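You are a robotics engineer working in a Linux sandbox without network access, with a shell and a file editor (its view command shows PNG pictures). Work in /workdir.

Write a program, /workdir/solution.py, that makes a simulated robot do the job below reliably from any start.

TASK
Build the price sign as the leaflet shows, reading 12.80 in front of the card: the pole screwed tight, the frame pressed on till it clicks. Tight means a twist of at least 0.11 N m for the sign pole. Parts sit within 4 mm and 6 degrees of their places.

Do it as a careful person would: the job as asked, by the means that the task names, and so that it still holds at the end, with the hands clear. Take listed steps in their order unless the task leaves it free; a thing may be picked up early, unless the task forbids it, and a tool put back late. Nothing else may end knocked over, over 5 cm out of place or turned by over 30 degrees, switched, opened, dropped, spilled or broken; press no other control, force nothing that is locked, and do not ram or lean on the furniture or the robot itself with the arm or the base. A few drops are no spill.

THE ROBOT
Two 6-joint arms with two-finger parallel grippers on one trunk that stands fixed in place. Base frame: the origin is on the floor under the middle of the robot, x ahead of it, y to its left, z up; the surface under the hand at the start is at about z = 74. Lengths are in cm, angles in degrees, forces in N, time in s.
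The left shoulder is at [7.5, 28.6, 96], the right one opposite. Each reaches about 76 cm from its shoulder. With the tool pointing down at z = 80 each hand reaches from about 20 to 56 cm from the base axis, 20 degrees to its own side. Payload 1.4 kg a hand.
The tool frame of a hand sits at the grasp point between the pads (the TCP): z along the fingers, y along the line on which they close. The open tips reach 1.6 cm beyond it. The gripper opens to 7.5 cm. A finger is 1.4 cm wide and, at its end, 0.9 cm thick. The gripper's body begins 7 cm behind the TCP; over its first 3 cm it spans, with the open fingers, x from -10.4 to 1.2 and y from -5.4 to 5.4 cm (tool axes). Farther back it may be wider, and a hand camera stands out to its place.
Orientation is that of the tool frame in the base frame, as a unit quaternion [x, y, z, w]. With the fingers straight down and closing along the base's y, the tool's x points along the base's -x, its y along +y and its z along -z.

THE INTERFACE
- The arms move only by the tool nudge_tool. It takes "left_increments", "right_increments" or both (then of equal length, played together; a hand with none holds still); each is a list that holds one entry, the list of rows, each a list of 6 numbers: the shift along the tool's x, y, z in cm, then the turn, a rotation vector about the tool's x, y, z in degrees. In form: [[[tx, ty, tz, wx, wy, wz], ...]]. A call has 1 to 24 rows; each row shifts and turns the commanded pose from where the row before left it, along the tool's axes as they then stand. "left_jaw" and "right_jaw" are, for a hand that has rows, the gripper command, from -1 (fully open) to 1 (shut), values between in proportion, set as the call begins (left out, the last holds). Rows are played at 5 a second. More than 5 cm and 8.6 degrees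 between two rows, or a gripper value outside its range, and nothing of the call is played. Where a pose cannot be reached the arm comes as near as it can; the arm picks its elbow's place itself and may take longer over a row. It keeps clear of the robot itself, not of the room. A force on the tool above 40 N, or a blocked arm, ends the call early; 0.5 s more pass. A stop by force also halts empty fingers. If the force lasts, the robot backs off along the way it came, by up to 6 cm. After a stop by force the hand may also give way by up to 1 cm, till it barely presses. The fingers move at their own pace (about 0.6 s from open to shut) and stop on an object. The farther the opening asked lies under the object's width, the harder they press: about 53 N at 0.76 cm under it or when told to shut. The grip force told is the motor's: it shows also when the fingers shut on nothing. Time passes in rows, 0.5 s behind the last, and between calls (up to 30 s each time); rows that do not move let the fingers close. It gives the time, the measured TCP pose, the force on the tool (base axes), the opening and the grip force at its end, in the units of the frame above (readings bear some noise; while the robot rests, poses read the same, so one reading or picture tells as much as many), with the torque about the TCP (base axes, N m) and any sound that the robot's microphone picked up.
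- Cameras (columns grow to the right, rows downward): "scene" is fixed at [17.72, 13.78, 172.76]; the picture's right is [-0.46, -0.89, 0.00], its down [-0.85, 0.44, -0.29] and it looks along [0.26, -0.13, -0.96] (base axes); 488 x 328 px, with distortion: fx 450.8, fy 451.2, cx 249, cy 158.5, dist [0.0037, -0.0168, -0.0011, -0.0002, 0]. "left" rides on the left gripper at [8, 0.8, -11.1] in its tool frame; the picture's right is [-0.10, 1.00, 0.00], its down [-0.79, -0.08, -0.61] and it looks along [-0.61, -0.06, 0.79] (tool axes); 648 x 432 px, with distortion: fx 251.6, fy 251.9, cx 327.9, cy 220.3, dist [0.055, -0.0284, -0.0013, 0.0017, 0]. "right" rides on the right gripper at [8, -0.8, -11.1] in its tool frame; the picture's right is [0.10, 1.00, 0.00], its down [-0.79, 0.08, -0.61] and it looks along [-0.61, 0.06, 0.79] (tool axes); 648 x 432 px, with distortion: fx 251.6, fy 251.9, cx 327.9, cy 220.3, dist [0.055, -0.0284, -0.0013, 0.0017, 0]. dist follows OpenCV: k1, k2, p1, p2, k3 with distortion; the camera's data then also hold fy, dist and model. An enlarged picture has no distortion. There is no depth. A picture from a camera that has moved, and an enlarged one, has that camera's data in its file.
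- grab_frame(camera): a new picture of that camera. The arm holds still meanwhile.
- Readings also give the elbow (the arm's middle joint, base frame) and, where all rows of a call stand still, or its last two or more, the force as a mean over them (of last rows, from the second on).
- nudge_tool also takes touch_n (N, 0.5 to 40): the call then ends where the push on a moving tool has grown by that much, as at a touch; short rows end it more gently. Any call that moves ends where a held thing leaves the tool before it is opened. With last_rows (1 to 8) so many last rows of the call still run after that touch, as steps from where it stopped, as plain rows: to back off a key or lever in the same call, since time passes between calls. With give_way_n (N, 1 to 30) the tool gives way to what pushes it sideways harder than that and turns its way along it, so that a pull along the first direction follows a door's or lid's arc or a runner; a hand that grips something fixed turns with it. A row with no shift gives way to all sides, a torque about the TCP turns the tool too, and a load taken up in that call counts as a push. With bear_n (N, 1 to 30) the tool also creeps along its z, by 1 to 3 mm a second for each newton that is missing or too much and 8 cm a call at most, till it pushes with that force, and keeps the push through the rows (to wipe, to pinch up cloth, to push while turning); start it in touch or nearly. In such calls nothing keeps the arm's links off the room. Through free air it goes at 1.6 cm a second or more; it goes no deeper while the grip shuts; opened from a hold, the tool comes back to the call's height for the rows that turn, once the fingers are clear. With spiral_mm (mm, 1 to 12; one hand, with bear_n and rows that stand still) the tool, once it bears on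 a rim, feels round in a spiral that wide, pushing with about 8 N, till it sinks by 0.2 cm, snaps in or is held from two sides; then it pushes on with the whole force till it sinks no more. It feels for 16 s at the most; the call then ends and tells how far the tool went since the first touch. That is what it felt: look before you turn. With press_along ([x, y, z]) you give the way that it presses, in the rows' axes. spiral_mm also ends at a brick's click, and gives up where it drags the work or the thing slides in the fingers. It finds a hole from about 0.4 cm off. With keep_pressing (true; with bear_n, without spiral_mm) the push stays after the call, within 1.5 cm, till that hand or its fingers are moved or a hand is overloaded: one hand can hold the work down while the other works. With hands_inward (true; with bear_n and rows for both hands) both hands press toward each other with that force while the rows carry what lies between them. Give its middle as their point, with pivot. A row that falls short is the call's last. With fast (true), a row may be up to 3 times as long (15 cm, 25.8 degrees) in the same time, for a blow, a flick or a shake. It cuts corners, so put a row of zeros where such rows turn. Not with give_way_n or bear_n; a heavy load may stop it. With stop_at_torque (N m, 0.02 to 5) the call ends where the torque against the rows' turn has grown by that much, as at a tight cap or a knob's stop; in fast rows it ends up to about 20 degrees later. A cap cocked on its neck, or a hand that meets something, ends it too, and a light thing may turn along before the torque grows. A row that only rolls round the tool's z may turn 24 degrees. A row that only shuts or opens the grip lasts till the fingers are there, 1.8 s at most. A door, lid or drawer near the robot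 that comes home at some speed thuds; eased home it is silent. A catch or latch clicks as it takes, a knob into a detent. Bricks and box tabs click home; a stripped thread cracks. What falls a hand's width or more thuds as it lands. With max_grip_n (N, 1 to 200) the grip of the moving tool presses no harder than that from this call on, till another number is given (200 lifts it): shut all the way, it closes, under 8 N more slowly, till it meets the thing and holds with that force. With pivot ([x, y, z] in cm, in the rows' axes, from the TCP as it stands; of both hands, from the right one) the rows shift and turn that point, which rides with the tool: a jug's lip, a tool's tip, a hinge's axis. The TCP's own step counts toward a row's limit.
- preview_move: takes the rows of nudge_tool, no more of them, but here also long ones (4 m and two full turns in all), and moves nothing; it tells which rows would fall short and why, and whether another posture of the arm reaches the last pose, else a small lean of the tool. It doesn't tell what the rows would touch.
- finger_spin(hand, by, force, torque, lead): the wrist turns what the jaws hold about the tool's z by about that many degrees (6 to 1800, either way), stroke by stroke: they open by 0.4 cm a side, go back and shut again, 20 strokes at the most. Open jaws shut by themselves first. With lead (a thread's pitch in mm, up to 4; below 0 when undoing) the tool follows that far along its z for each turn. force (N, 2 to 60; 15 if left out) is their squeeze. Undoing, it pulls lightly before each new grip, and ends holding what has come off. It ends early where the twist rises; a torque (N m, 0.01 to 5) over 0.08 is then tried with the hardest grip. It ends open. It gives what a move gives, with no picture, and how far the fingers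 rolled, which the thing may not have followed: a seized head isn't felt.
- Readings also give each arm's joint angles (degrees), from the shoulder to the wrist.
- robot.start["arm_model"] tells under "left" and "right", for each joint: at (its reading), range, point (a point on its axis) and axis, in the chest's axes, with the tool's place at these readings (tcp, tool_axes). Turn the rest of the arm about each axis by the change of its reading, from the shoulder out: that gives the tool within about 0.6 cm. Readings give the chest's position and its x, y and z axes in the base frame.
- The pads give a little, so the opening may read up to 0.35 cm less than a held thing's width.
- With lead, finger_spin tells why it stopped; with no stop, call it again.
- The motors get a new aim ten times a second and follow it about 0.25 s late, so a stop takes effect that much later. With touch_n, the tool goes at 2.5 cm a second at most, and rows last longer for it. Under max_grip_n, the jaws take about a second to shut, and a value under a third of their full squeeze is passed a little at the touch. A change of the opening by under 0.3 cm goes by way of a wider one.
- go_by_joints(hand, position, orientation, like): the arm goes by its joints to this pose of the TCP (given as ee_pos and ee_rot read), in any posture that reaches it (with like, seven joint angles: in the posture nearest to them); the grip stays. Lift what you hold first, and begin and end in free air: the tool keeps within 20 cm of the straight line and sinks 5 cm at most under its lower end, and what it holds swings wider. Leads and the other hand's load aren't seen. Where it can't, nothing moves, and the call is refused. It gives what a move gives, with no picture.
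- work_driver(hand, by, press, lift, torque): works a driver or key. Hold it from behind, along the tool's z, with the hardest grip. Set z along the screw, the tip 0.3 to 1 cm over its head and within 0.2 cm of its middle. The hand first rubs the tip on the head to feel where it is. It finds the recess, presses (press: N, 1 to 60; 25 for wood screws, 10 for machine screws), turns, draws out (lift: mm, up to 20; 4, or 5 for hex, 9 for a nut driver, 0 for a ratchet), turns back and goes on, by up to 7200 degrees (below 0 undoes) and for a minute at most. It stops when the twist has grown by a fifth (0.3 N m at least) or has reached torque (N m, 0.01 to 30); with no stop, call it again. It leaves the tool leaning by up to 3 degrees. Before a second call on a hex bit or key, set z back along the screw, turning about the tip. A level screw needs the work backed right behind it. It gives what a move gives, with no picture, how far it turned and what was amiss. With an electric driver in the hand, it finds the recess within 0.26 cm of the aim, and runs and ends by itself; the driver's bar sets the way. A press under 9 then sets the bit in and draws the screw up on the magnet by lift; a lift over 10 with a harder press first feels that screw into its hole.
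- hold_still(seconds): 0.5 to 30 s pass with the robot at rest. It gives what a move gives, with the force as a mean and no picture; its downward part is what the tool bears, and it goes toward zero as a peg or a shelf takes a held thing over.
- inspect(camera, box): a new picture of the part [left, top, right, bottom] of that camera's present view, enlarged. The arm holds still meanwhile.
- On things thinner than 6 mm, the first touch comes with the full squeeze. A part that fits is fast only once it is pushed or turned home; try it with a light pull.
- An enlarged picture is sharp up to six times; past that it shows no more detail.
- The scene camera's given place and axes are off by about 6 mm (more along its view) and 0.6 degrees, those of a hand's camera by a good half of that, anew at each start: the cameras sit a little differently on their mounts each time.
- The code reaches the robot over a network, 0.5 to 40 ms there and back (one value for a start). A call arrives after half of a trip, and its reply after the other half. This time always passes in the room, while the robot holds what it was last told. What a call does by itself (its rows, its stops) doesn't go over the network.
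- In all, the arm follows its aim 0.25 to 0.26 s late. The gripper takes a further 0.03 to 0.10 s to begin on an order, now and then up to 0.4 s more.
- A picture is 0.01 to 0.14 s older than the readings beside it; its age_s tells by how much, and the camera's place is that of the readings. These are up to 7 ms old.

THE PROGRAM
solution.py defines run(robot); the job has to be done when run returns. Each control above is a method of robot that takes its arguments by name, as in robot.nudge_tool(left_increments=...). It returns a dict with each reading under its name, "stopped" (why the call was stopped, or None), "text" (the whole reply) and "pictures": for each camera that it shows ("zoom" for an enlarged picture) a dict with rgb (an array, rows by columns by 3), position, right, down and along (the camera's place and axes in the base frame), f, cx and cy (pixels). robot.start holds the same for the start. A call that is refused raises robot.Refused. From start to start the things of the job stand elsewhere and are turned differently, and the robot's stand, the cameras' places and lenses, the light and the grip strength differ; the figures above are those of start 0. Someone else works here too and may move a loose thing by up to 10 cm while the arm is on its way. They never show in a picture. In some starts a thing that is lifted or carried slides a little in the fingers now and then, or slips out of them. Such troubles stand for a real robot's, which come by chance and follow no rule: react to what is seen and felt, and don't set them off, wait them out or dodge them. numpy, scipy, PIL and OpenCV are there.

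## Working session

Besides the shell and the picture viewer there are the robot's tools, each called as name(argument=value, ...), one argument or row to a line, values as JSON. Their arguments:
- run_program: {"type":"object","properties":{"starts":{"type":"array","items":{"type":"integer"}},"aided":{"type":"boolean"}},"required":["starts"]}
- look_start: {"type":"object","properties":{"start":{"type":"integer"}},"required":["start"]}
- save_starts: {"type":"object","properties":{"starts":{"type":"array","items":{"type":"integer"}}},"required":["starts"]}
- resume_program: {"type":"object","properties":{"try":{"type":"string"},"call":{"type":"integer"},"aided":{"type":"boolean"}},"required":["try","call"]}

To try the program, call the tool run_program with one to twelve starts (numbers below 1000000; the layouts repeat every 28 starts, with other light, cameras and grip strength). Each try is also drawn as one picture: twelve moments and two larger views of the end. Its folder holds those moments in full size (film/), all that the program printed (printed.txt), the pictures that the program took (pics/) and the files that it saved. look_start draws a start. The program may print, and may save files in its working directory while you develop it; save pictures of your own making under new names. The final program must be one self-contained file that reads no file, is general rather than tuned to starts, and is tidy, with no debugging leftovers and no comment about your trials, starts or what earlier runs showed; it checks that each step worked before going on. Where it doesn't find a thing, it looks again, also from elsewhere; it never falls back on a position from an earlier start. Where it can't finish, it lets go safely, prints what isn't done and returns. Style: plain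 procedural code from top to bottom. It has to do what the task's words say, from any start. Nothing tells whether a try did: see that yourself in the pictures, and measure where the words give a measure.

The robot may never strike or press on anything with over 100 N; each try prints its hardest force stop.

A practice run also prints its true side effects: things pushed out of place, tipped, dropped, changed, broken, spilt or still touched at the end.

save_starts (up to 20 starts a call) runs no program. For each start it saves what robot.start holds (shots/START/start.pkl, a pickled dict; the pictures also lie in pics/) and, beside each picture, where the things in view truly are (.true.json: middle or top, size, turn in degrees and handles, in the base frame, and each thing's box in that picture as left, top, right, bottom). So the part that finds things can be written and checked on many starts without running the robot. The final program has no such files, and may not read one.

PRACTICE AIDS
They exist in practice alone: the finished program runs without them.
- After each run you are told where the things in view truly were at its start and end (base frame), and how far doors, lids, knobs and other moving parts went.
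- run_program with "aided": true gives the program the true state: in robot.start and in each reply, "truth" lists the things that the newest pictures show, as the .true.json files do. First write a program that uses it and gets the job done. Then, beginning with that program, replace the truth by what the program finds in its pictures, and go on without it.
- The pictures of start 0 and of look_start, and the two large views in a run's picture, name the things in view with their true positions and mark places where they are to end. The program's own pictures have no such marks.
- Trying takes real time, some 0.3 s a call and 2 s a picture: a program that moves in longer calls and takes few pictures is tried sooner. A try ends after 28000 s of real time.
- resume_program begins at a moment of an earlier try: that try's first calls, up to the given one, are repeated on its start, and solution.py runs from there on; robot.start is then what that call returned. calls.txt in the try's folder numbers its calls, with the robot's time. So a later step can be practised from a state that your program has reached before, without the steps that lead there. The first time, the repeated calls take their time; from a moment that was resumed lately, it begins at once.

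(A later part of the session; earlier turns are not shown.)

```bash
cd /workdir; cat src/d_arm.py src/e_parts.py src/f_world.py
```

```text
# ---------------------------------------------------------------- the arms' geometry

JOINTS = [0, 1, 3, 4, 5, 6]


def make_chain(model, chest):
    """The six joints of an arm in the base frame."""
    axes = np.array(model["axis"], float)[JOINTS] @ chest[:3, :3].T
    u, _, v = np.linalg.svd(np.array(model["tool_axes"], float).T)
    return {"axes": axes / np.linalg.norm(axes, axis=1)[:, None],
            "points": apply(chest, np.array(model["point"])[JOINTS]),
            "at": np.array(model["at"], float)[JOINTS], "range": np.array(model["range"], float)[JOINTS],
            "tool": chest @ pose(model["tcp"], u @ v)}


def forward(chain, q):
    """The tool's pose at joint angles q, with a point on each joint's axis and each axis."""
    turns = turn(chain["axes"] * (q - chain["at"])[:, None])
    R, t = np.eye(3), np.zeros(3)
    points, axes = np.zeros((6, 3)), np.zeros((6, 3))
    for i in range(6):
        p = chain["points"][i]
        points[i], axes[i] = R @ p + t, R @ chain["axes"][i]
        R = R @ turns[i]
        t = points[i] - R @ p
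    return pose(t, R) @ chain["tool"], points, axes


def jacobian(T, points, axes):
    """Shift (cm) and turn (degrees) of the tool for each degree of each joint."""
    return np.vstack([np.radians(np.cross(axes, T[:3, 3] - points)).T, axes.T])


def solve(chain, T, q, steps=40):
    """Joint angles within range that bring the tool nearest to T, and what is left (cm and degrees)."""
    scale = np.r_[1, 1, 1, 0.3, 0.3, 0.3]
    low, high = chain["range"].T
    q = np.clip(q, low, high)
    for _ in range(steps):
        now, points, axes = forward(chain, q)
        miss = between(now, T) * scale
        if norm(miss) < 0.003:
            break
        J = jacobian(now, points, axes) * scale[:, None]
        step = np.linalg.solve(J.T @ J + 2e-4 * np.eye(6), J.T @ miss)
        q = np.clip(q + step * min(1, 25 / np.abs(step).max()), low, high)
    return q, norm(between(forward(chain, q)[0], T) * scale)



# ---------------------------------------------------------------- the parts (X along, Y to the back, Z up)

TABLE = 74.0
FOOT_RADIUS, FOOT_TOP, BOSS_TOP, STUD_TOP = 6.0, 1.05, 2.0, 3.2
POLE_RADIUS, POLE_SHOULDER, POLE_TOP = 1.08, 9.02, 10.5
BAR_LOW, BAR_TOP, POCKET_FLOOR = 2.45, 4.5, 3.0
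POCKETS, POCKET_Y, SLOT_Y = (-6.57, -2.67, 2.67, 6.57), -0.69, 0.9
TILE, CARD = (3.4, 0.6, 6.2), (16.4, 0.3, 12.0)
BOARD, RACK, EASEL = (12.0, 17.0, 1.2), (21.0, 10.4, 2.0), (18.5, 5.0, 2.5)
SLOTS = [(-7.8, -3.6), (-2.6, -3.6), (2.6, -3.6), (7.8, -3.6), (-5.2, 3.6), (0.0, 3.6), (5.2, 3.6)]


def foot_shape():
    shape = new_shape()
    add_cylinder(shape, FOOT_RADIUS, 0, FOOT_TOP, -1)
    add_cylinder(shape, 1.6, FOOT_TOP, BOSS_TOP, floor=False)
    add_cylinder(shape, 0.38, BOSS_TOP, STUD_TOP - 0.1, 0, 0.15, top=False, floor=False)
    add_ring(shape, 0.3, STUD_TOP, 1, -1, -1, 0.1)
    return shape


def pole_shape():
    shape = new_shape()
    add_cylinder(shape, POLE_RADIUS, 0, POLE_SHOULDER, 0, 0.2)
    add_cylinder(shape, 0.5, POLE_SHOULDER, POLE_TOP - 0.1, 0, 0.15, top=False, floor=False)
    add_ring(shape, 0.5, POLE_SHOULDER, -1, 0, 0, 0.1)
    add_ring(shape, 0.37, POLE_TOP, 1, 0, 0, 0.1)
    return shape


def frame_shape():
    shape = new_shape()
    add_box(shape, (-8.8, -1.5, BAR_LOW), (8.8, 1.5, BAR_TOP), -1)
    add_box(shape, (-0.66, -0.99, BAR_TOP), (0.66, -0.4, 6.1), 0, 0.1, floor=False)
    add_cylinder(shape, 1.28, 0, BAR_LOW, top=False)
    for angle in range(0, 360, 15):
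        out, along = turn((0, angle, 0))[:, [0, 2]].T
        dot = np.array([0, -1.04, 5.41]) + 0.51 * out
        add_edge(shape, dot - 0.06 * along, dot + 0.06 * along, -EY, out, -1, -1, margin=0)
    for x in POCKETS:
        add_opening(shape, x, POCKET_Y, BAR_TOP, 3.52, 0.68)
    add_opening(shape, 0, SLOT_Y, BAR_TOP, 16.56, 0.38)
    return shape


def block_shape(size, tone=0, step=0.25):
    shape = new_shape()
    add_box(shape, (-size[0] / 2, -size[1] / 2, 0), (size[0] / 2, size[1] / 2, size[2]), tone, step)
    return shape


def finger_shape(side):
    """A finger's outline as its own hand's camera sees it, from the middle of its pad."""
    shape, mirror, toward = new_shape(), np.array([1, side, 1.0]), (0.6, 0, -0.8)
    tip, rim, heel, root = (0.66, 0, 1.52), (0.66, 0.27, 1.52), (-0.72, 0, 1.43), (-5.03, 0.16, -3.96)
    knee, back = (0.67, 0.74, -1.16), (0.69, 2.1, -4.46)
    for a, b, out, step in ((tip, rim, (0.8, 0, 0.6), 0.04), (tip, heel, -EY, 0.15), (heel, root, -EY, 0.3),
                            (rim, knee, EY, 0.15), (knee, back, EY, 0.25)):
        add_edge(shape, a * mirror, b * mirror, toward, out * mirror, 1, 1, step, 0.03)
    for corners in ([tip, rim, heel, (-0.72, 0.27, 1.43), knee, (0.67, 0, -1.16), (-2.8, 0, -1.16), (-2.8, 0.74, -1.16)],
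                    [knee, (0.67, 0, -1.16), (-2.8, 0, -1.16), (-2.8, 0.74, -1.16),
                     (0.7, 0, -7), (0.7, 3.1, -7), (-7.5, 0, -7), (-7.5, 3.1, -7)]):
        normals, offsets = hull_solid(np.array(corners) * mirror)
        shape["solids"].append((normals, offsets + 0.025))
    return shape


def palm_shape():
    shape = new_shape()
    shape["solids"].append((np.vstack([np.eye(3), -np.eye(3)]), np.array([1.2, 5.8, -6.3, 10.4, 5.8, 22])))
    return shape


# ---------------------------------------------------------------- what the robot knows
# Arm bases, joint offsets, hands, cameras and things are nodes of a tree. Each has a pose in its parent's
# frame and six error numbers. One Kalman filter over all of them calibrates the arms while it finds the things.

HANDS = ("left", "right")
HAND_PARTS = [hand + part for hand in HANDS for part in ("", " finger -1", " finger 1")]
PLAY = np.array([0.1, 0.1, 0.1, 0.2, 0.2, 0.2])
FIXED = (0, 0, 0, 0, 0, 0)


def add_node(w, name, parent, T, spread, shape=None, axes=None):
    old = w["nodes"].get(name)
    if old is None:
        w["cov"] = np.pad(w["cov"], (0, 6))
    at = old["at"] if old else slice(len(w["cov"]) - 6, len(w["cov"]))
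    w["nodes"][name] = {"parent": parent, "pose": T, "at": at, "shape": shape}
    w["cov"][at, :] = w["cov"][:, at] = 0
    loosen(w, name, spread, axes)


def loosen(w, name, spread, axes=None):
    """Adds doubt along and about the node's own axes, or those of a pose in its parent's frame."""
    node = w["nodes"][name]
    root = np.diag(spread)
    if axes is not None:
        root = np.linalg.solve(twist_map(inv(axes) @ node["pose"]), root)
    w["cov"][node["at"], node["at"]] += root @ root.T


def twist_map(T):
    """Turns a nudge along T's own axes into a shift and turn about the base frame's origin."""
    R = T[:3, :3]
    return np.block([[R, np.radians(np.cross(T[:3, 3], R.T).T)], [np.zeros((3, 3)), R]])


def traced(w, name):
    """A node's pose in the base frame, and how each error number moves it."""
    if name is None:
        return np.eye(4), np.zeros((6, len(w["cov"])))
    node = w["nodes"][name]
    T, G = traced(w, node["parent"])
    if "offsets" in node:
        tool, points, axes = forward(node["chain"], node["q"] + node["offsets"])
        T = T @ node["pose"]
        axes = axes @ T[:3, :3].T
        G[:, node["at"]] = np.c_[np.radians(np.cross(apply(T, points), axes)), axes].T
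        return T @ tool, G
    T = T @ node["pose"]
    G[:, node["at"]] = twist_map(T)
    return T, G


def lineage(w, name):
    """A node and all that it rides on."""
    return [] if name is None else [name] + lineage(w, w["nodes"][name]["parent"])


def known(w):
    """All that has a shape and isn't lost."""
    return [name for name, node in w["nodes"].items()
            if node["shape"] and not any(w["nodes"][other].get("lost") for other in lineage(w, name))]


def things(w):
    return [name for name in known(w) if name not in HAND_PARTS]


def held_by(w, hand):
    return [name for name in things(w) if hand in lineage(w, name)]


def copy_of(w):
    return dict(w, nodes={name: dict(node) for name, node in w["nodes"].items()}, cov=w["cov"].copy())


def where(w, name):
    return traced(w, name)[0]


def relative(w, name, other):
    """A node's pose in another's frame, and how each error number nudges that pose."""
    (T, G), (U, H) = traced(w, name), traced(w, other)
    return inv(U) @ T, np.linalg.solve(twist_map(T), G - H)


def attach(w, name, parent, spread=FIXED):
    """From now on the thing rides on that parent."""
    node = w["nodes"][name]
    node["pose"], rate = relative(w, name, parent)
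    F = np.eye(len(w["cov"]))
    F[node["at"]] = rate
    w["cov"], node["parent"] = F @ w["cov"] @ F.T, parent
    loosen(w, name, spread)


def correct(w, change):
    for node in w["nodes"].values():
        if "offsets" in node:
            node["offsets"] = node["offsets"] + change[node["at"]]
        else:
            node["pose"] = nudged(node["pose"], change[node["at"]])


def insist(w, name, other, T, spread):
    """Takes in that a node lies at T in the other's frame, within that spread along its own axes."""
    now, rate = relative(w, name, other)
    miss = inv(now) @ T
    gain = w["cov"] @ rate.T @ np.linalg.inv(rate @ w["cov"] @ rate.T + np.diag(np.square(spread)))
    correct(w, gain @ np.r_[miss[:3, 3], turn_of(miss[:3, :3])])
    w["cov"] = w["cov"] - gain @ rate @ w["cov"]


def read_pose(reply, hand):
    return pose(reply[hand + "_ee_pos"], Rotation.from_quat(reply[hand + "_ee_rot"]).as_matrix())


def note(w, reply):
    """Takes in a reply's readings. A hand's play changes the more, the farther its joints have gone."""
    w["heard"] += str(reply.get("heard", ""))
    for hand in HANDS:
        if hand + "_ee_pos" not in reply:
            continue
        joints, play = w["nodes"][hand + " joints"], w["nodes"][hand]
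        q = solve(joints["chain"], read_pose(reply, hand), np.array(reply[hand + "_joint angles"])[JOINTS])[0]
        kept = np.exp(-np.abs(q - joints["q"]).max() / 50)
        joints["q"] = q
        play["pose"] = nudged(np.eye(4), kept * between(np.eye(4), play["pose"]))
        w["cov"][play["at"], :] *= kept
        w["cov"][:, play["at"]] *= kept
        loosen(w, hand, PLAY * np.sqrt(1 - kept ** 2))
        w["gap"][hand] = reply[hand + "_finger_gap"]
        for side in (-1, 1):
            w["nodes"][f"{hand} finger {side}"]["pose"] = shift(y=side * w["gap"][hand] / 2)
    return reply


def rest(w, hand):
    """The arm's command is where the arm is, as at the start and after a stop."""
    joints = w["nodes"][hand + " joints"]
    w["arms"][hand] = {"aim": forward(joints["chain"], joints["q"])[0], "goal": joints["q"],
                       "slack": np.zeros(6), "push": np.zeros(3)}


def new_world(robot):
    start = robot.start
    w = {"robot": robot, "nodes": {}, "cov": np.zeros((0, 0)), "gap": {}, "lens": {}, "arms": {}, "heard": "",
         "failed": []}
    chest = pose(start["chest position"], np.array(start["chest axes"], float).T)
    for hand in HANDS:
        chain = make_chain(start["arm_model"][hand], chest)
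        root = shift(*chain["points"][0])
        add_node(w, hand + " base", None, root, (1.2, 1.2, 1.2, 0.8, 0.8, 0.8))
        add_node(w, hand + " joints", hand + " base", inv(root), (1.8, 1.8, 1.8, 1.8, 1.8, 1.8))
        w["nodes"][hand + " joints"].update(chain=chain, q=chain["at"], offsets=np.zeros(6))
        add_node(w, hand, hand + " joints", np.eye(4), PLAY, palm_shape())
        w["lens"][hand] = make_view(start["pictures"][hand])
        mount = inv(read_pose(start, hand)) @ w["lens"][hand]["read"]
        add_node(w, hand + " camera", hand, mount, (0.25, 0.25, 0.45, 0.35, 0.35, 0.35))
        for side in (-1, 1):
            add_node(w, f"{hand} finger {side}", hand, np.eye(4), FIXED, finger_shape(side))
    w["lens"]["scene"] = make_view(start["pictures"]["scene"])
    add_node(w, "scene camera", None, w["lens"]["scene"]["read"], (0.6, 0.6, 1.2, 0.6, 0.6, 0.6))
    note(w, start)
    for hand in HANDS:
        rest(w, hand)
    return w


def fingers(hand):
    return [f"{hand} finger {side}" for side in (-1, 1)]


def take_view(w, camera, points=None, border=25):
    """A whole picture, or an enlarged one round these points."""
    if points is None:
        view = make_view(note(w, w["robot"].grab_frame(camera=camera))["pictures"][camera])
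    else:
        lens = w["lens"][camera]
        uv = np.clip(project(lens, apply(inv(where(w, camera + " camera")), points)), 0, lens["size"])
        middle, size = (uv.max(0) + uv.min(0)) / 2, uv.max(0) - uv.min(0) + border
        size = lens["size"] * np.clip((size / lens["size"]).max(), 1 / 6, 1)
        low = np.clip(middle - size / 2, 0, lens["size"] - size)
        box = [int(v) for v in np.r_[low, low + size]]
        view = make_view(note(w, w["robot"].inspect(camera=camera, box=box))["pictures"]["zoom"])
    view["camera"] = camera + " camera"
    return view


def bodies_in(w, view, first=()):
    """All shapes with their poses in the camera's frame, the named ones first."""
    back = inv(where(w, view["camera"]))
    names = list(first) + [name for name in known(w) if name not in first]
    return [(w["nodes"][name]["shape"], back @ where(w, name)) for name in names]


def observe(w, view, names, least=0.4):
    """Fits the named things to the picture, and takes in those that match. Gives each one's match."""
    bodies = bodies_in(w, view, names)
    names = [name for k, name in enumerate(names) if edges_in_view(view, bodies, k)["weight"].sum() > 4]
    matches = {}
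    while names:
        rate = np.vstack([relative(w, name, view["camera"])[1] for name in names])
        noise = np.tile([0.015, 0.015, 0.015, 0.1, 0.1, 0.1], len(names))
        spread = np.linalg.cholesky(rate @ w["cov"] @ rate.T + np.diag(noise ** 2))
        z, cov, match, _ = fit(view, bodies_in(w, view, names), spread)
        matches.update(zip(names, match))
        if match.min() >= least:
            gain = np.linalg.solve(spread, rate @ w["cov"]).T
            correct(w, gain @ z)
            w["cov"] = w["cov"] - gain @ (np.eye(len(z)) - cov) @ gain.T
            break
        names = [name for name, share in zip(names, match) if share >= least]
    return matches
```

```bash
cd /workdir; cat src/g_move.py src/h_find.py
```

```text
# ---------------------------------------------------------------- moving

STIFFNESS = np.array([80.0, 80, 80, 10, 10, 10])


def true_chain(w, hand):
    """The arm as calibrated so far: it turns joint readings into the hand's true pose."""
    joints = w["nodes"][hand + " joints"]
    chain, T = joints["chain"], where(w, hand + " base") @ joints["pose"]
    limits = chain["range"] + [[3, -3], [3, -3], [24, -3], [3, -3], [3, -3], [3, -3]]
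    return {"axes": chain["axes"] @ T[:3, :3].T, "points": apply(T, chain["points"]), "range": limits,
            "at": chain["at"] - joints["offsets"], "tool": T @ chain["tool"] @ w["nodes"][hand]["pose"]}


def joints_for(chain, T):
    """Joint readings for a pose of the hand, and by how much they miss it."""
    out = T[:3, 3] - 15 * T[:3, 2] - chain["points"][0]
    bearing = -np.degrees(np.arctan2(out[1], out[0]))
    return solve(chain, T, np.array([bearing, 25, 85, 45, 90, 0.0]))


def play(w, hand, path, pushes=None, jaw=None, **options):
    """Leads the hand through these joint readings. The soft joints are aimed beyond them by the slack that
    friction and sag take, and by what the pushes (N, base axes) bend them. Gives the last reply."""
    arm, chain = w["arms"][hand], w["nodes"][hand + " joints"]["chain"]
    pushes = np.zeros((len(path), 3)) if pushes is None else pushes
    aims = [arm["aim"]]
    for q, push in zip(path, pushes):
        bend = np.degrees(np.degrees(jacobian(*forward(chain, q))[:3].T @ push) / 100 / STIFFNESS)
        aims.append(forward(chain, q + arm["slack"] + bend)[0])
    rows = []
    for a, b in zip(aims, aims[1:]):
        way = between(a, b)
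        count = int(max(norm(way[:3]) / 4.8, norm(way[3:]) / 8.4)) + 1
        steps = [moved(a, way * k / count) for k in range(count + 1)]
        rows += [between(np.eye(4), inv(c) @ d).tolist() for c, d in zip(steps, steps[1:])]
    if jaw is not None:
        options[hand + "_jaw"] = float(np.clip(1 - jaw / 3.75, -1, 1))
    arm.update(aim=aims[-1], goal=path[-1], push=pushes[-1])
    for k in range(0, len(rows), 24):
        reply = note(w, w["robot"].nudge_tool(**{hand + "_increments": [rows[k:k + 24]]}, **options))
        if reply["stopped"]:
            rest(w, hand)
            break
    return reply


def line(w, hand, T, step=1.0, push=(0, 0, 0), jaw=None, **options):
    """Straight to a pose, at so many cm (and four times as many degrees) a row."""
    chain, q, before = true_chain(w, hand), w["arms"][hand]["goal"], w["arms"][hand]["push"]
    now = forward(chain, q)[0]
    way, more = between(now, T), np.array(push) - before
    count = int(max(norm(way[:3]) / step, norm(way[3:]) / min(8, 4 * step), norm(more) / 3)) + 1
    shares = np.arange(1, count + 1) / count
    path = []
    for share in shares:
        q = solve(chain, moved(now, way * share), q)[0]
        path.append(q)
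    return play(w, hand, path, before + shares[:, None] * more, jaw, **options)


def swing(w, hand, T, pace=1.0, jaw=None):
    """To a pose by the joints, easing in and out."""
    chain, q0 = true_chain(w, hand), w["arms"][hand]["goal"]
    q1 = joints_for(chain, T)[0]
    w["arms"][hand]["slack"] *= 0.5
    for count in range(2, 200):
        t = np.linspace(0, 1, count + 1)
        path = q0 + (q1 - q0) * (0.6 * t + 0.4 * t * t * (3 - 2 * t))[:, None]
        poses = [forward(chain, q)[0] for q in path]
        steps = np.array([between(a, b) for a, b in zip(poses, poses[1:])])
        if max(np.linalg.norm(steps[:, :3], axis=1).max() / 4, np.linalg.norm(steps[:, 3:], axis=1).max() / 8) < pace:
            return play(w, hand, path[1:], None, jaw)


def settle(w, hand, T, within=0.08, tries=5):
    """In free air, takes up what friction and sag have left. Gives the distance that remains."""
    arm = w["arms"][hand]
    for _ in range(tries):
        miss = between(where(w, hand), T)
        if max(norm(miss[:3]), norm(miss[3:]) / 8) < within:
            break
        arm["slack"] = np.clip(arm["slack"] + arm["goal"] - w["nodes"][hand + " joints"]["q"], -3, 3)
        line(w, hand, T, 1.0, arm["push"])
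    return norm(between(where(w, hand), T)[:3])


def set_jaw(w, hand, gap, **options):
    arm = w["arms"][hand]
    return play(w, hand, [arm["goal"]] * 3, [arm["push"]] * 3, gap, **options)


def pointing(position, heading=0.0, lean=0.0):
    """A hand with its fingers down, leaning so many degrees toward the heading; its camera trails."""
    return stand(*position, heading) @ spin(y=-lean) @ spin(y=180)


def hand_balls(gap):
    """Balls (middle and radius, in the tool's frame) that cover fingers, palm, wrist and camera."""
    balls = [(x, side * (gap / 2 + r - 0.2), z, r) for side in (-1, 1) for x, z, r in
             ((0, 1, 0.7), (0, -0.5, 0.7), (0, -2.3, 0.9), (-0.4, -4.6, 1.4), (-3.3, -4.4, 1.4), (-5.8, -5, 1.3),
              (-1.4, 0, 0.7), (-3, -1.1, 0.8), (-4.6, -2.2, 0.95), (-6.2, -3.2, 1.05), (-7.8, -4.1, 1.15),
              (-9.3, -4.9, 1.2))]
    balls += [(x, y, -8.5, 1.6) for x in (-0.3, -3, -6, -8.9) for y in (-4, -1.3, 1.3, 4)]
    balls += [(-4.4, 0, -13, 4), (-4.4, 0, -19, 4), (8.7, 0, -11.9, 2.4), (5.5, 0, -12, 1.5), (2.5, 0, -12, 1.5)]
    return np.array(balls, float)


def obstacles(w, skip=()):
    """The solids of the table, the robot's beam and all things that no hand holds."""
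    solids = [(np.array([EZ]), np.array([TABLE])), (np.array([EX, EZ, -EZ]), np.array([15.0, 92.5, -87.0]))]
    for name, node in w["nodes"].items():
        if node["shape"] and name not in skip and lineage(w, name)[-1] not in ("left base", "right base"):
            T = where(w, name)
            solids += [(A @ T[:3, :3].T, b + A @ T[:3, :3].T @ T[:3, 3]) for A, b in node["shape"]["solids"]]
    return solids


def clearance(solids, T, balls):
    middles = apply(T, balls[:, :3])
    return min(((middles @ A.T - b).max(1) - balls[:, 3]).min() for A, b in solids)


def strain(chain, T):
    """0 for an easy posture, growing toward the joints' limits, and large beyond reach."""
    q, miss = joints_for(chain, T)
    room = np.minimum(q - chain["range"][:, 0], chain["range"][:, 1] - q)
    return 20 * miss + np.sum(np.maximum(1 - room / [10, 10, 20, 8, 10, 8], 0) ** 2)


def travel(w, hand, T, jaw=None):
    """Through free air to a pose, by way of higher ones where something is in the way."""
    chain, solids, now = true_chain(w, hand), obstacles(w), where(w, hand)
    balls = hand_balls(max(w["gap"][hand], jaw or 0))
    for name in held_by(w, hand):
        points = apply(relative(w, name, hand)[0], w["nodes"][name]["shape"]["edges"][::3, :3])
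        balls = np.vstack([balls, np.c_[points, np.full(len(points), 0.1)]])
    enough = min(2.0, clearance(solids, now, balls) - 0.3, clearance(solids, T, balls) - 0.3)
    best = (-np.inf, [T])
    for height in (0, 86, 89, 92, 95, 98, 101, 104):
        stops = [shift(z=height - U[2, 3]) @ U for U in (now, T) if U[2, 3] < height - 0.5] + [T]
        qs = [w["arms"][hand]["goal"]] + [joints_for(chain, U)[0] for U in stops]
        room = min(clearance(solids, forward(chain, a + (b - a) * t)[0], balls)
                   for a, b in zip(qs, qs[1:]) for t in np.linspace(0, 1, int(np.abs(b - a).max() / 3) + 2))
        if room > best[0] + 0.1:
            best = (room, stops)
        if room >= enough:
            break
    for U in best[1]:
        swing(w, hand, U, 0.6 if held_by(w, hand) else 1.0, jaw)
    if np.abs(w["nodes"][hand + " joints"]["q"] - w["arms"][hand]["goal"]).max() > 3.5:
        rest(w, hand)
        swing(w, hand, T, 0.5)


# ---------------------------------------------------------------- finding things

ON_TABLE = (0.9, 0.9, 0.03, 0.1, 0.1, 4.5)
GRID = np.stack(np.meshgrid(np.arange(2, 84, 0.5), np.arange(-64, 64, 0.5), indexing="ij"), -1)


def colours(view):
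    """Maps of wood, of the red and yellow print, and of dark grey, in steps of about 1."""
    def above(values, low, high):
        return np.clip((values - low) / (high - low), 0, 1)

    r, g, b = np.moveaxis(view["tones"], 2, 0)
    warm, green = r - b, g - (r + b) / 2
    warm -= np.median(warm[np.abs(warm) < 0.3])
    printed = above(warm, 0.3, 0.5) * above(np.abs(green - 0.05), 0.1, 0.2)
    wood = above(warm, 0.2, 0.38) * (1 - printed)
    return {"wood": wood, "print": printed, "dark": -(r + g + b) / 3 / 0.45 - wood - printed}


def rim_pairs(length, width, z, reach):
    """For each side of a rectangle, pairs of points just inside and just outside."""
    x, y = max(length / 2 - reach, 0), max(width / 2 - reach, 0)
    return [side for s in (-1, 1) for side in (
        [((t, s * y, z), (t, s * (width / 2 + reach), z)) for t in np.linspace(-x, x, int(length / 2))],
        [((s * x, t, z), (s * (length / 2 + reach), t, z)) for t in np.linspace(-y, y, int(width / 2))])]


def likely_places(w, view, colour, sides, yaws, near, radius):
    """The places (x, y, yaw) near a point where the pairs' first points have that colour more than the second."""
    back = inv(where(w, view["camera"]))
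    image = cv2.GaussianBlur(colours(view)[colour], (0, 0), view["f"] / 200)
    hands = bodies_in(w, view, HAND_PARTS)[:len(HAND_PARTS)]
    layers = {}
    for z in np.unique(np.vstack(sides)[..., 2].round(2)):
        points = apply(back, np.dstack([GRID, np.full(GRID.shape[:2], TABLE + z)]))
        shows = in_picture(view, points)
        shows[shows] = unhidden(points[shows], hands)
        layers[z] = np.where(shows, pixels_at(image, project(view, points)), np.nan)
    grid = GRID[28:-28, 28:-28]
    shares = np.zeros((len(yaws), len(sides)) + grid.shape[:2], np.float32)
    for k, n in np.ndindex(shares.shape[:2]):
        for pair in apply(spin(z=yaws[k]), sides[n]):
            inside, outside = (layers[z][i:i + grid.shape[0], j:j + grid.shape[1]] for (i, j), z in
                               zip(np.rint(2 * pair[:, :2]).astype(int) + 28, pair[:, 2].round(2)))
            shares[k, n] += np.nan_to_num(np.clip(inside - outside, -0.5, 1)) / len(sides[n])
    scores = gaussian_filter(0.7 * shares.mean(1) + 0.3 * shares.min(1), (0, 1, 1))
    scores *= np.linalg.norm(grid - near[:2], axis=2) < radius
    places, least = [], max(0.4, scores.max() - 0.15)
    while scores.max() > least and len(places) < 3:
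        k, i, j = np.unravel_index(scores.argmax(), scores.shape)
        places.append((*grid[i, j], yaws[k]))
        say('coarse', colour, places[-1][0], places[-1][1], yaws[k], '%.2f' % scores.max())
        scores[:, max(i - 8, 0):i + 9, max(j - 8, 0):j + 9] = 0
    return places


def frame_postures(x, y, yaw):
    """The frame with its bar at that place: upright or on either side, and either way round."""
    return [stand(x, y, TABLE + height, yaw + flip) @ spin(x=roll) @ shift(z=-3.5)
            for height, roll in ((4.1, 0), (1.7, 90), (1.7, -90)) for flip in (0, 180)]


def guesses(w, view, name, near, radius):
    """Poses worth trying for a thing, from the picture's colours."""
    yaws = np.arange(-180, 0, 7.5)
    if name == "frame":
        places = likely_places(w, view, "dark", rim_pairs(17.6, 3, 3, 1.7), yaws, near, radius)
        return [T for place in places for T in frame_postures(*place)]
    if name == "foot":
        colour, yaws = "dark", [-90]
        sides = [[apply(spin(z=a + b), [(4.8, 0, 1), (7.4, 0, 1)]) for b in range(0, 90, 15)] for a in range(0, 360, 90)]
    elif name == "easel":
        colour = "print"
        sides = [[((s * 7, 0, z), (s * 10, 0, z)) for z in (4, 6, 8, 10)] for s in (-1, 1)]
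        sides += [[((x, 0, z), (x, 0, beyond)) for x in np.linspace(-7, 7, 8)] for z, beyond in ((10, 15), (4, 0))]
    else:
        length, width, height = BOARD if name == "board" else RACK
        colour, sides = "wood", rim_pairs(length, width, height / 2, 1.3)
    return [stand(x, y, TABLE, yaw + flip) for x, y, yaw in likely_places(w, view, colour, sides, yaws, near, radius)
            for flip in ((0, 180) if name == "board" else (0,))]


def set_down(w, name, T):
    """Enters a thing at a guessed pose, with the parts that are still in it."""
    if name == "foot":
        add_node(w, name, None, T, ON_TABLE[:5] + (0,), foot_shape())
    elif name == "frame":
        spread = (0.9, 0.9, 0.6, 1, 1, 4.5) if T[2, 2] > 0.7 else (0.9, 0.9, 0.4, 5, 3, 4.5)
        add_node(w, name, None, T, spread, frame_shape(), stand(*apply(T, 3.5 * EZ), yaw_of(T)))
    else:
        add_node(w, name, None, T, ON_TABLE, block_shape({"board": BOARD, "rack": RACK, "easel": EASEL}[name]))
    parts = {"board": [("pole", shift(0, -5, BOARD[2]), (0.1, 0.1, 0.05, 1, 1, 0), pole_shape())],
             "easel": [("card", shift(0, 0, 0.5), (0.06, 0.06, 0.03, 1.5, 0.3, 0.5), block_shape(CARD))],
             "rack": [(f"tile {k}", shift(x, y, 0.5), (0.06, 0.06, 0.03, 2, 0.7, 1), block_shape(TILE))
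                      for k, (x, y) in enumerate(SLOTS)]}
    for part, U, spread, shape in parts.get(name, []):
        if part not in w["nodes"] or w["nodes"][part]["parent"] == name:
            add_node(w, part, name, U, spread, shape)


def discover(w, view, name, poses, least=0.6):
    """Tries these poses for a thing. Of those where it shows and matches, takes the one that explains most edges."""
    best = (0, None)
    for T in poses:
        trial = copy_of(w)
        set_down(trial, name, T)
        matches = _observe(trial, view, with_parts(trial, name), 0)
        bodies = bodies_in(trial, view, [name] + HAND_PARTS)
        shape, U = bodies[0]
        rim = apply(U, shown_edges(shape, inv(U)[:3, 3])[:, :3])
        showing = np.mean(in_picture(view, rim) & unhidden(rim, bodies[1:1 + len(HAND_PARTS)]))
        share = (matches.get(name, 0) + np.mean(list(matches.values()) or [0])) / 2
        worth = (share - 0.45) * edges_in_view(view, bodies, 0)["weight"].sum()
        say('try', name, '%.2f %.0f' % (share, worth), 'show %.2f' % showing, where(trial, name)[:3, 3], '%.0f' % yaw_of(where(trial, name)), where(trial, name)[:3, 2])
        if share > least and showing > 0.7 and worth > best[0]:
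            best = (worth, trial)
    if best[1]:
        w.update(best[1])
    return bool(best[1])


def outline(w, name):
    return apply(where(w, name), w["nodes"][name]["shape"]["edges"][:, :3])


def around(point, radius):
    return point + radius * np.vstack([np.eye(3), -np.eye(3)])


def with_parts(w, name):
    return [other for other in things(w) if name in lineage(w, other)]


def take_in(w, view):
    """Fits all things to a picture. What shows but doesn't match may have slid, turned or been moved, and is
    sought again in the same picture. Gives each thing's match."""
    matches = observe(w, view, things(w))
    for name in [name for name, share in matches.items() if share < 0.45]:
        parent, trial = w["nodes"][name]["parent"], copy_of(w)
        if edges_in_view(view, bodies_in(w, view, [name]), 0)["weight"].sum() < 12:
            continue
        if parent in HANDS:
            loosen(trial, name, (0.7, 0.05, 0.7, 1, 9, 1), np.eye(4))
        elif parent is None:
            loosen(trial, name, (1.2, 1.2, 0, 0, 0, 0 if name == "foot" else 7), shift(*where(w, name)[:3, 3]))
        elif (name, parent) == ("frame", "pole"):
            loosen(trial, name, (0, 0, 0.3, 0, 0, 7))
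        else:
            continue
        again = _observe(trial, view, with_parts(w, name))
        say('REFIT', name, '%.2f %.2f' % (matches[name], again.get(name, 0)), between(where(w, name), where(trial, name)))
        if again.get(name, 0) > 0.62:
            w.update(trial)
            matches.update(again)
        elif parent is None and view["f"] < 300:
            if discover(w, view, name, guesses(w, view, name, apply(where(w, name), 3.5 * EZ), 12), 0.68):
                say('MOVED', name, between(where(trial, name), where(w, name)))
                matches.update(observe(w, view, with_parts(w, name)))
    return matches


def look(w, hand, points=None):
    """Takes in a hand's view, enlarged round these points."""
    return take_in(w, take_view(w, hand, points))


def bearing(w, hand, point):
    way = point[:2] - where(w, hand + " base")[:2, 3]
    return float(np.degrees(np.arctan2(way[1], way[0])))


def vantage(w, hand, point, aside=0.0, distance=22):
    """Takes the hand to where its camera sees that point well, from a heading so many degrees aside."""
    chain, solids, balls = true_chain(w, hand), obstacles(w), hand_balls(7.5)

    def cost(choice):
        T = pointing(point, *choice) @ shift(z=-distance)
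        return (strain(chain, T) + max(0, 3 - clearance(solids, T, balls)) + max(0, 27 - T[0, 3])
                + abs(choice[1] - 8) / 50 + abs(choice[0] - heading - aside) / 50)

    heading = bearing(w, hand, point)
    choices = [(heading + share * aside, lean) for share in (1, 0.5, 0) for lean in (-20, -10, 0, 10, 20, 30, 40, 50)]
    travel(w, hand, pointing(point, *min(choices, key=cost)) @ shift(z=-distance), 7.5)
    view = take_view(w, hand)
    return view, take_in(w, view)


def stand_by(w, hand):
    """Takes the hand well aside, to where its camera watches the sign."""
    side = 1 if hand == "left" else -1
    foot = where(w, "foot")[:3, 3] if "foot" in w["nodes"] else np.array([40.0, 0, TABLE])
    T = pointing((31, foot[1] + 33 * side, 99), -22 * side, 42)
    if norm(between(where(w, hand), T)) > 4:
        travel(w, hand, T, 7.5)


def search(w, hand, name, near, radius):
    """Looks for a thing round a point, from one place after another. What it finds must also match from elsewhere."""
    for x, y, aside in ((0, 0, 0), (9, 0, 30), (-9, 0, -30), (0, 10, -30), (0, -10, 30), (0, 0, 60), (0, 0, -60)):
        w["nodes"].get(name, {})["lost"] = True
        view = vantage(w, hand, np.array([near[0] + x, near[1] + y, TABLE]), aside)[0]
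        if not discover(w, view, name, guesses(w, view, name, near, radius)):
            continue
        middle = apply(where(w, name), 3.5 * EZ)
        if name == "frame":
            vantage(w, hand, middle, 0, 13)
            view = take_view(w, hand, outline(w, name))
            discover(w, view, name, frame_postures(*apply(where(w, name), 3.5 * EZ)[:2], yaw_of(where(w, name))), 0.45)
        matches = vantage(w, hand, np.r_[middle[:2], TABLE], aside - 40 if aside > 0 else aside + 40, 19)[1]
        if min(matches.get(name, 0), np.mean([matches[k] for k in matches if name in lineage(w, k)] or [0])) > 0.55:
            return True
    w["nodes"].get(name, {})["lost"] = True
    return False


GLYPHS = """
......... ......... ......... .........
...###... ..+++++.. ..+++++.. ..####+..
.+####... .+++++++. .++..+++. .+#+++#+.
.++.##... .++...++. .++...++. .##...##.
....##... ......++. .++...#+. .##...##.
....##... .....+#+. ..##+##.. +##...##.
....##... ....##+.. .+##+##+. +##...##.
....##... ..+##+... .##...##. .##...##.
....##... ..##+.... +##...##+ .##...##.
...+##... .##+..... +##...##. .##+.+#+.
.#######+ +######+. .##++##+. .+#####..
.+++++++. .++##+++. ..+++++.. ...+++...
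......... ......... ......... .........
"""


def read_tiles(w):
    """Which tile bears each of the digits 1, 2, 8 and 0, or None."""
    rows = [row.split() for row in GLYPHS.strip().splitlines()]
    glyphs = [cv2.resize(np.float32([[".+#".index(c) for c in row[k]] for row in rows]), None, fx=3, fy=3)
              for k in range(4)]
    x, z = np.meshgrid(np.linspace(-1.6, 1.6, 33), np.linspace(6.2, 1.4, 49))
    face, likeness = np.dstack([x, np.full(x.shape, -TILE[1] / 2), z]), np.zeros((4, len(SLOTS)))
    for front, aside in ((4, 0), (5.5, 0), (4, -25), (4, 25)):
        travel(w, "right", where(w, "rack") @ pointing((0, -front, 21), 90 + aside, 10), 7.5)
        look(w, "right")
        view = take_view(w, "right", outline(w, "rack"))
        observe(w, view, things(w))
        for k in range(len(SLOTS)):
            tones = pixels_at(view["tones"], project(view, apply(relative(w, f"tile {k}", view["camera"])[0], face)))
            likeness[:, k] = np.maximum(likeness[:, k], [
                cv2.matchTemplate(tones[..., 0] - tones[..., 1], glyph, cv2.TM_CCOEFF_NORMED).max() for glyph in glyphs])
        say('digits', likeness.argmax(1), likeness.max(1))
        if likeness.max(1).min() > 0.85:
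            return [f"tile {k}" for k in likeness.argmax(1)]
    return None


def survey(w):
    """Finds all the things of the job."""
    for hand in HANDS:
        tips = apply(where(w, hand), [(0, -4.6, 0), (0, 4.6, 0), (0, 0, 1.5), (0, 0, -3)])
        observe(w, take_view(w, hand, tips), fingers(hand))
    stand_by(w, "right")
    if not search(w, "left", "foot", np.array([41.0, 6.0]), 30):
        return False
    foot = where(w, "foot")[:2, 3]
    if not (search(w, "left", "frame", foot + (6, 20), 19) and search(w, "left", "board", foot + (-2, 21), 18)):
        return False
    stand_by(w, "left")
    w["nodes"]["foot"]["lost"] = True
    view, other = vantage(w, "right", where(w, "foot")[:3, 3] - 6 * EY)[0], copy_of(w)
    if discover(other, view, "foot", guesses(w, view, "foot", where(w, "foot")[:2, 3], 12)):
        insist(w, "foot", "right camera", relative(other, "foot", "right camera")[0], (0.4, 0.4, 0.4, 2, 2, 90))
    w["nodes"]["foot"]["lost"] = False
    observe(w, view, ["foot"])
    if not (search(w, "right", "rack", foot + (-4, -21), 18) and search(w, "right", "easel", foot + (9, -22), 18)):
        return False
    w["tiles"] = read_tiles(w)
    return w["tiles"] is not None
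```

```bash
cd /workdir; cat src/i_steps.py
```

```text
# ---------------------------------------------------------------- gripping, entering and letting go

def raised(T, height):
    return shift(z=height) @ T


def other_than(hand):
    return "right" if hand == "left" else "left"


def squared(name, G):
    """The grip as it is once the pads have squared the thing up."""
    face = G[:3, 1] if name in ("foot", "pole") else np.round(G[:3, 1])
    return pose(G[:3, 3], turn(np.degrees(np.cross(G[:3, 1], face))) @ G[:3, :3])


def choose(w, hand, name, grips, ends, opening):
    """Of the grips (the hand's pose in the thing's frame) and the ends (poses that the thing is to take), each
    with a handicap, the pair that suits the arm best. Gives the cost, the grip and the end."""
    chain, solids, balls = true_chain(w, hand), obstacles(w, [name]), hand_balls(opening)

    def hardship(G, poses):
        return sum(strain(chain, T @ G) + 4 * max(0, 0.8 - clearance(solids, T @ G, balls)) for T in poses)

    best = (np.inf, None, None)
    for G, first in grips:
        first += 3 * sum(np.allclose(G, other) for other in w["failed"])
        first += hardship(G, [where(w, name), raised(where(w, name), 3.5)]) if first < best[0] else 0
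        for poses, second in ends:
            if first + second < best[0]:
                best = min(best, (first + second + hardship(squared(name, G), poses), G, poses), key=lambda entry: entry[0])
    return best


def find_again(w, hand, name):
    """Looks for a thing, or for what it stands in, round where it was."""
    root = lineage(w, name)[-1]
    say('FIND AGAIN', name, root)
    return search(w, hand, root, apply(where(w, root), 3.5 * EZ), 15)


def holds(w, hand, name):
    """Whether the fingers still have the thing."""
    node = w["nodes"][name]
    if node["parent"] == hand and w["gap"][hand] < node["gap"] - min(0.3, 0.6 * node["gap"]):
        say('DROPPED', name, w['gap'][hand], where(w, hand)[:3, 3])
        attach(w, name, None)
        node["lost"] = True
    return node["parent"] == hand


def pick(w, hand, name, G, width, opening):
    """Comes down on a thing and grips it. G is the hand's pose in the thing's frame; the pads square it up.
    Where the thing isn't as expected, it looks for it again."""
    def in_place(*looks):
        parent = w["nodes"][name]["parent"]
        return all(max(seen.get(key, least) for seen in looks) > 0.42 for key, least in ((name, 0), (parent, 1)))

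    def over(height):
        return raised(where(w, name) @ G, height)

    def come_down():
        for height in (2.5, 0):
            line(w, hand, over(height))
            say('down', name, height, between(over(height), where(w, hand)))
            if norm(between(over(height), where(w, hand))[:3]) > 1:
                return False
        settle(w, hand, over(0), 0.12, 3)
        look(w, hand)
        return norm(between(over(0), where(w, hand))[:3]) < 1 and settle(w, hand, over(0), 0.12, 3) < 0.5

    say('pick', name, G[:3, 3], G[:3, 2])
    stand_by(w, other_than(hand))
    for _ in range(3):
        goal = over(4.5)
        travel(w, hand, goal, opening)
        wide = look(w, hand)
        if norm(between(goal, over(4.5))) < 3:
            break
    settle(w, hand, over(4.5), 0.2)
    if in_place(wide, look(w, hand, outline(w, name))):
        if come_down():
            set_jaw(w, hand, 0, max_grip_n=200)
            set_jaw(w, hand, 0)
            say('gap', name, w['gap'][hand])
            if -0.2 < w["gap"][hand] - width < 0.3:
                T, parent, G = relative(w, name, hand)[0], w["nodes"][name]["parent"], squared(name, G)
                T = T @ pose(G[:3, 3], turn(np.degrees(np.cross(G[:3, 1], T[1, :3])))) @ shift(*-G[:3, 3])
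                T = shift(y=-(T @ G)[1, 3]) @ T
                add_node(w, name, hand, T, (0.15, 0.03, 0.15, 0.7, 1.5, 0.7), w["nodes"][name]["shape"], np.eye(4))
                w["nodes"][name]["gap"] = w["gap"][hand]
                if parent:
                    loosen(w, lineage(w, parent)[-1], (0.1, 0.1, 0, 0, 0, 0.4))
                return True
            set_jaw(w, hand, opening)
        w["failed"].append(G)
        line(w, hand, raised(where(w, hand), 5))
    find_again(w, hand, name)
    return False


def lift(w, hand, name):
    line(w, hand, raised(where(w, hand), 3.5), 0.4)
    look(w, hand)
    return holds(w, hand, name)


def hand_for(w, hand, name, T):
    """The hand's pose that brings the held thing to T."""
    return T @ inv(relative(w, name, hand)[0])


def enter(w, hand, name, parent, mouth, tip, sway, aside=0.0):
    """Brings the held thing's tip (a point of it) into an opening. The mouth is the thing's pose in the parent's
    frame with the tip level with the rim; it comes down so far aside along X. On the rim it sways along X and Y,
    and if that doesn't help it lifts off and aims anew."""
    def over(height, x=0.0, y=0.0):
        return hand_for(w, hand, name, where(w, parent) @ shift(x, y, height) @ mouth)

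    def miss():
        return apply(relative(w, name, parent)[0], tip) - apply(mouth, tip)

    def close_look():
        look(w, other_than(hand), around(apply(where(w, name), tip), 5))
        return look(w, hand, around(apply(where(w, name), tip), 3))

    travel(w, hand, over(2.8, aside))
    if not holds(w, hand, name):
        return False
    before = inv(relative(w, name, hand)[0])
    loosen(w, name, (0.3, 0, 0.3, 0, 3, 0), np.eye(4))
    look(w, hand)
    settle(w, hand, over(2.8, aside), 0.25)
    look(w, other_than(hand), around(apply(where(w, name), tip), 9))
    look(w, hand)
    line(w, hand, over(0.5, aside), 0.5)
    for attempt in range(9):
        x, y = 0.05 * attempt ** 0.5 * np.array([np.cos(2.4 * attempt), np.sin(2.4 * attempt)])
        line(w, hand, over(0.45, x, y), 0.5)
        settle(w, hand, over(0.45, x, y), 0.12)
        close_look()
        settle(w, hand, over(0.3, x, y), 0.06)
        say('above', name, miss(), 'slid', between(before, inv(relative(w, name, hand)[0])))
        line(w, hand, over(-0.7, x, y), 0.15, (0, 0, -1.5))
        say('touch', miss())
        for angle in np.radians(np.arange(90, 451, 60)):
            if miss()[2] > -0.35:
                line(w, hand, over(-0.5, sway[0] * np.cos(angle), sway[1] * np.sin(angle)), 0.15, (0, 0, -1))
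        close_look()
        say('seen', miss())
        if not holds(w, hand, name):
            return False
        if miss()[2] < -0.3:
            return True
    return False


def let_go(w, hand, name, parent, opening, spread):
    """Takes the push off, opens the fingers and rises."""
    line(w, hand, where(w, hand))
    attach(w, name, parent, spread)
    set_jaw(w, hand, opening)
    line(w, hand, raised(where(w, hand), 4.5), 0.7)
```

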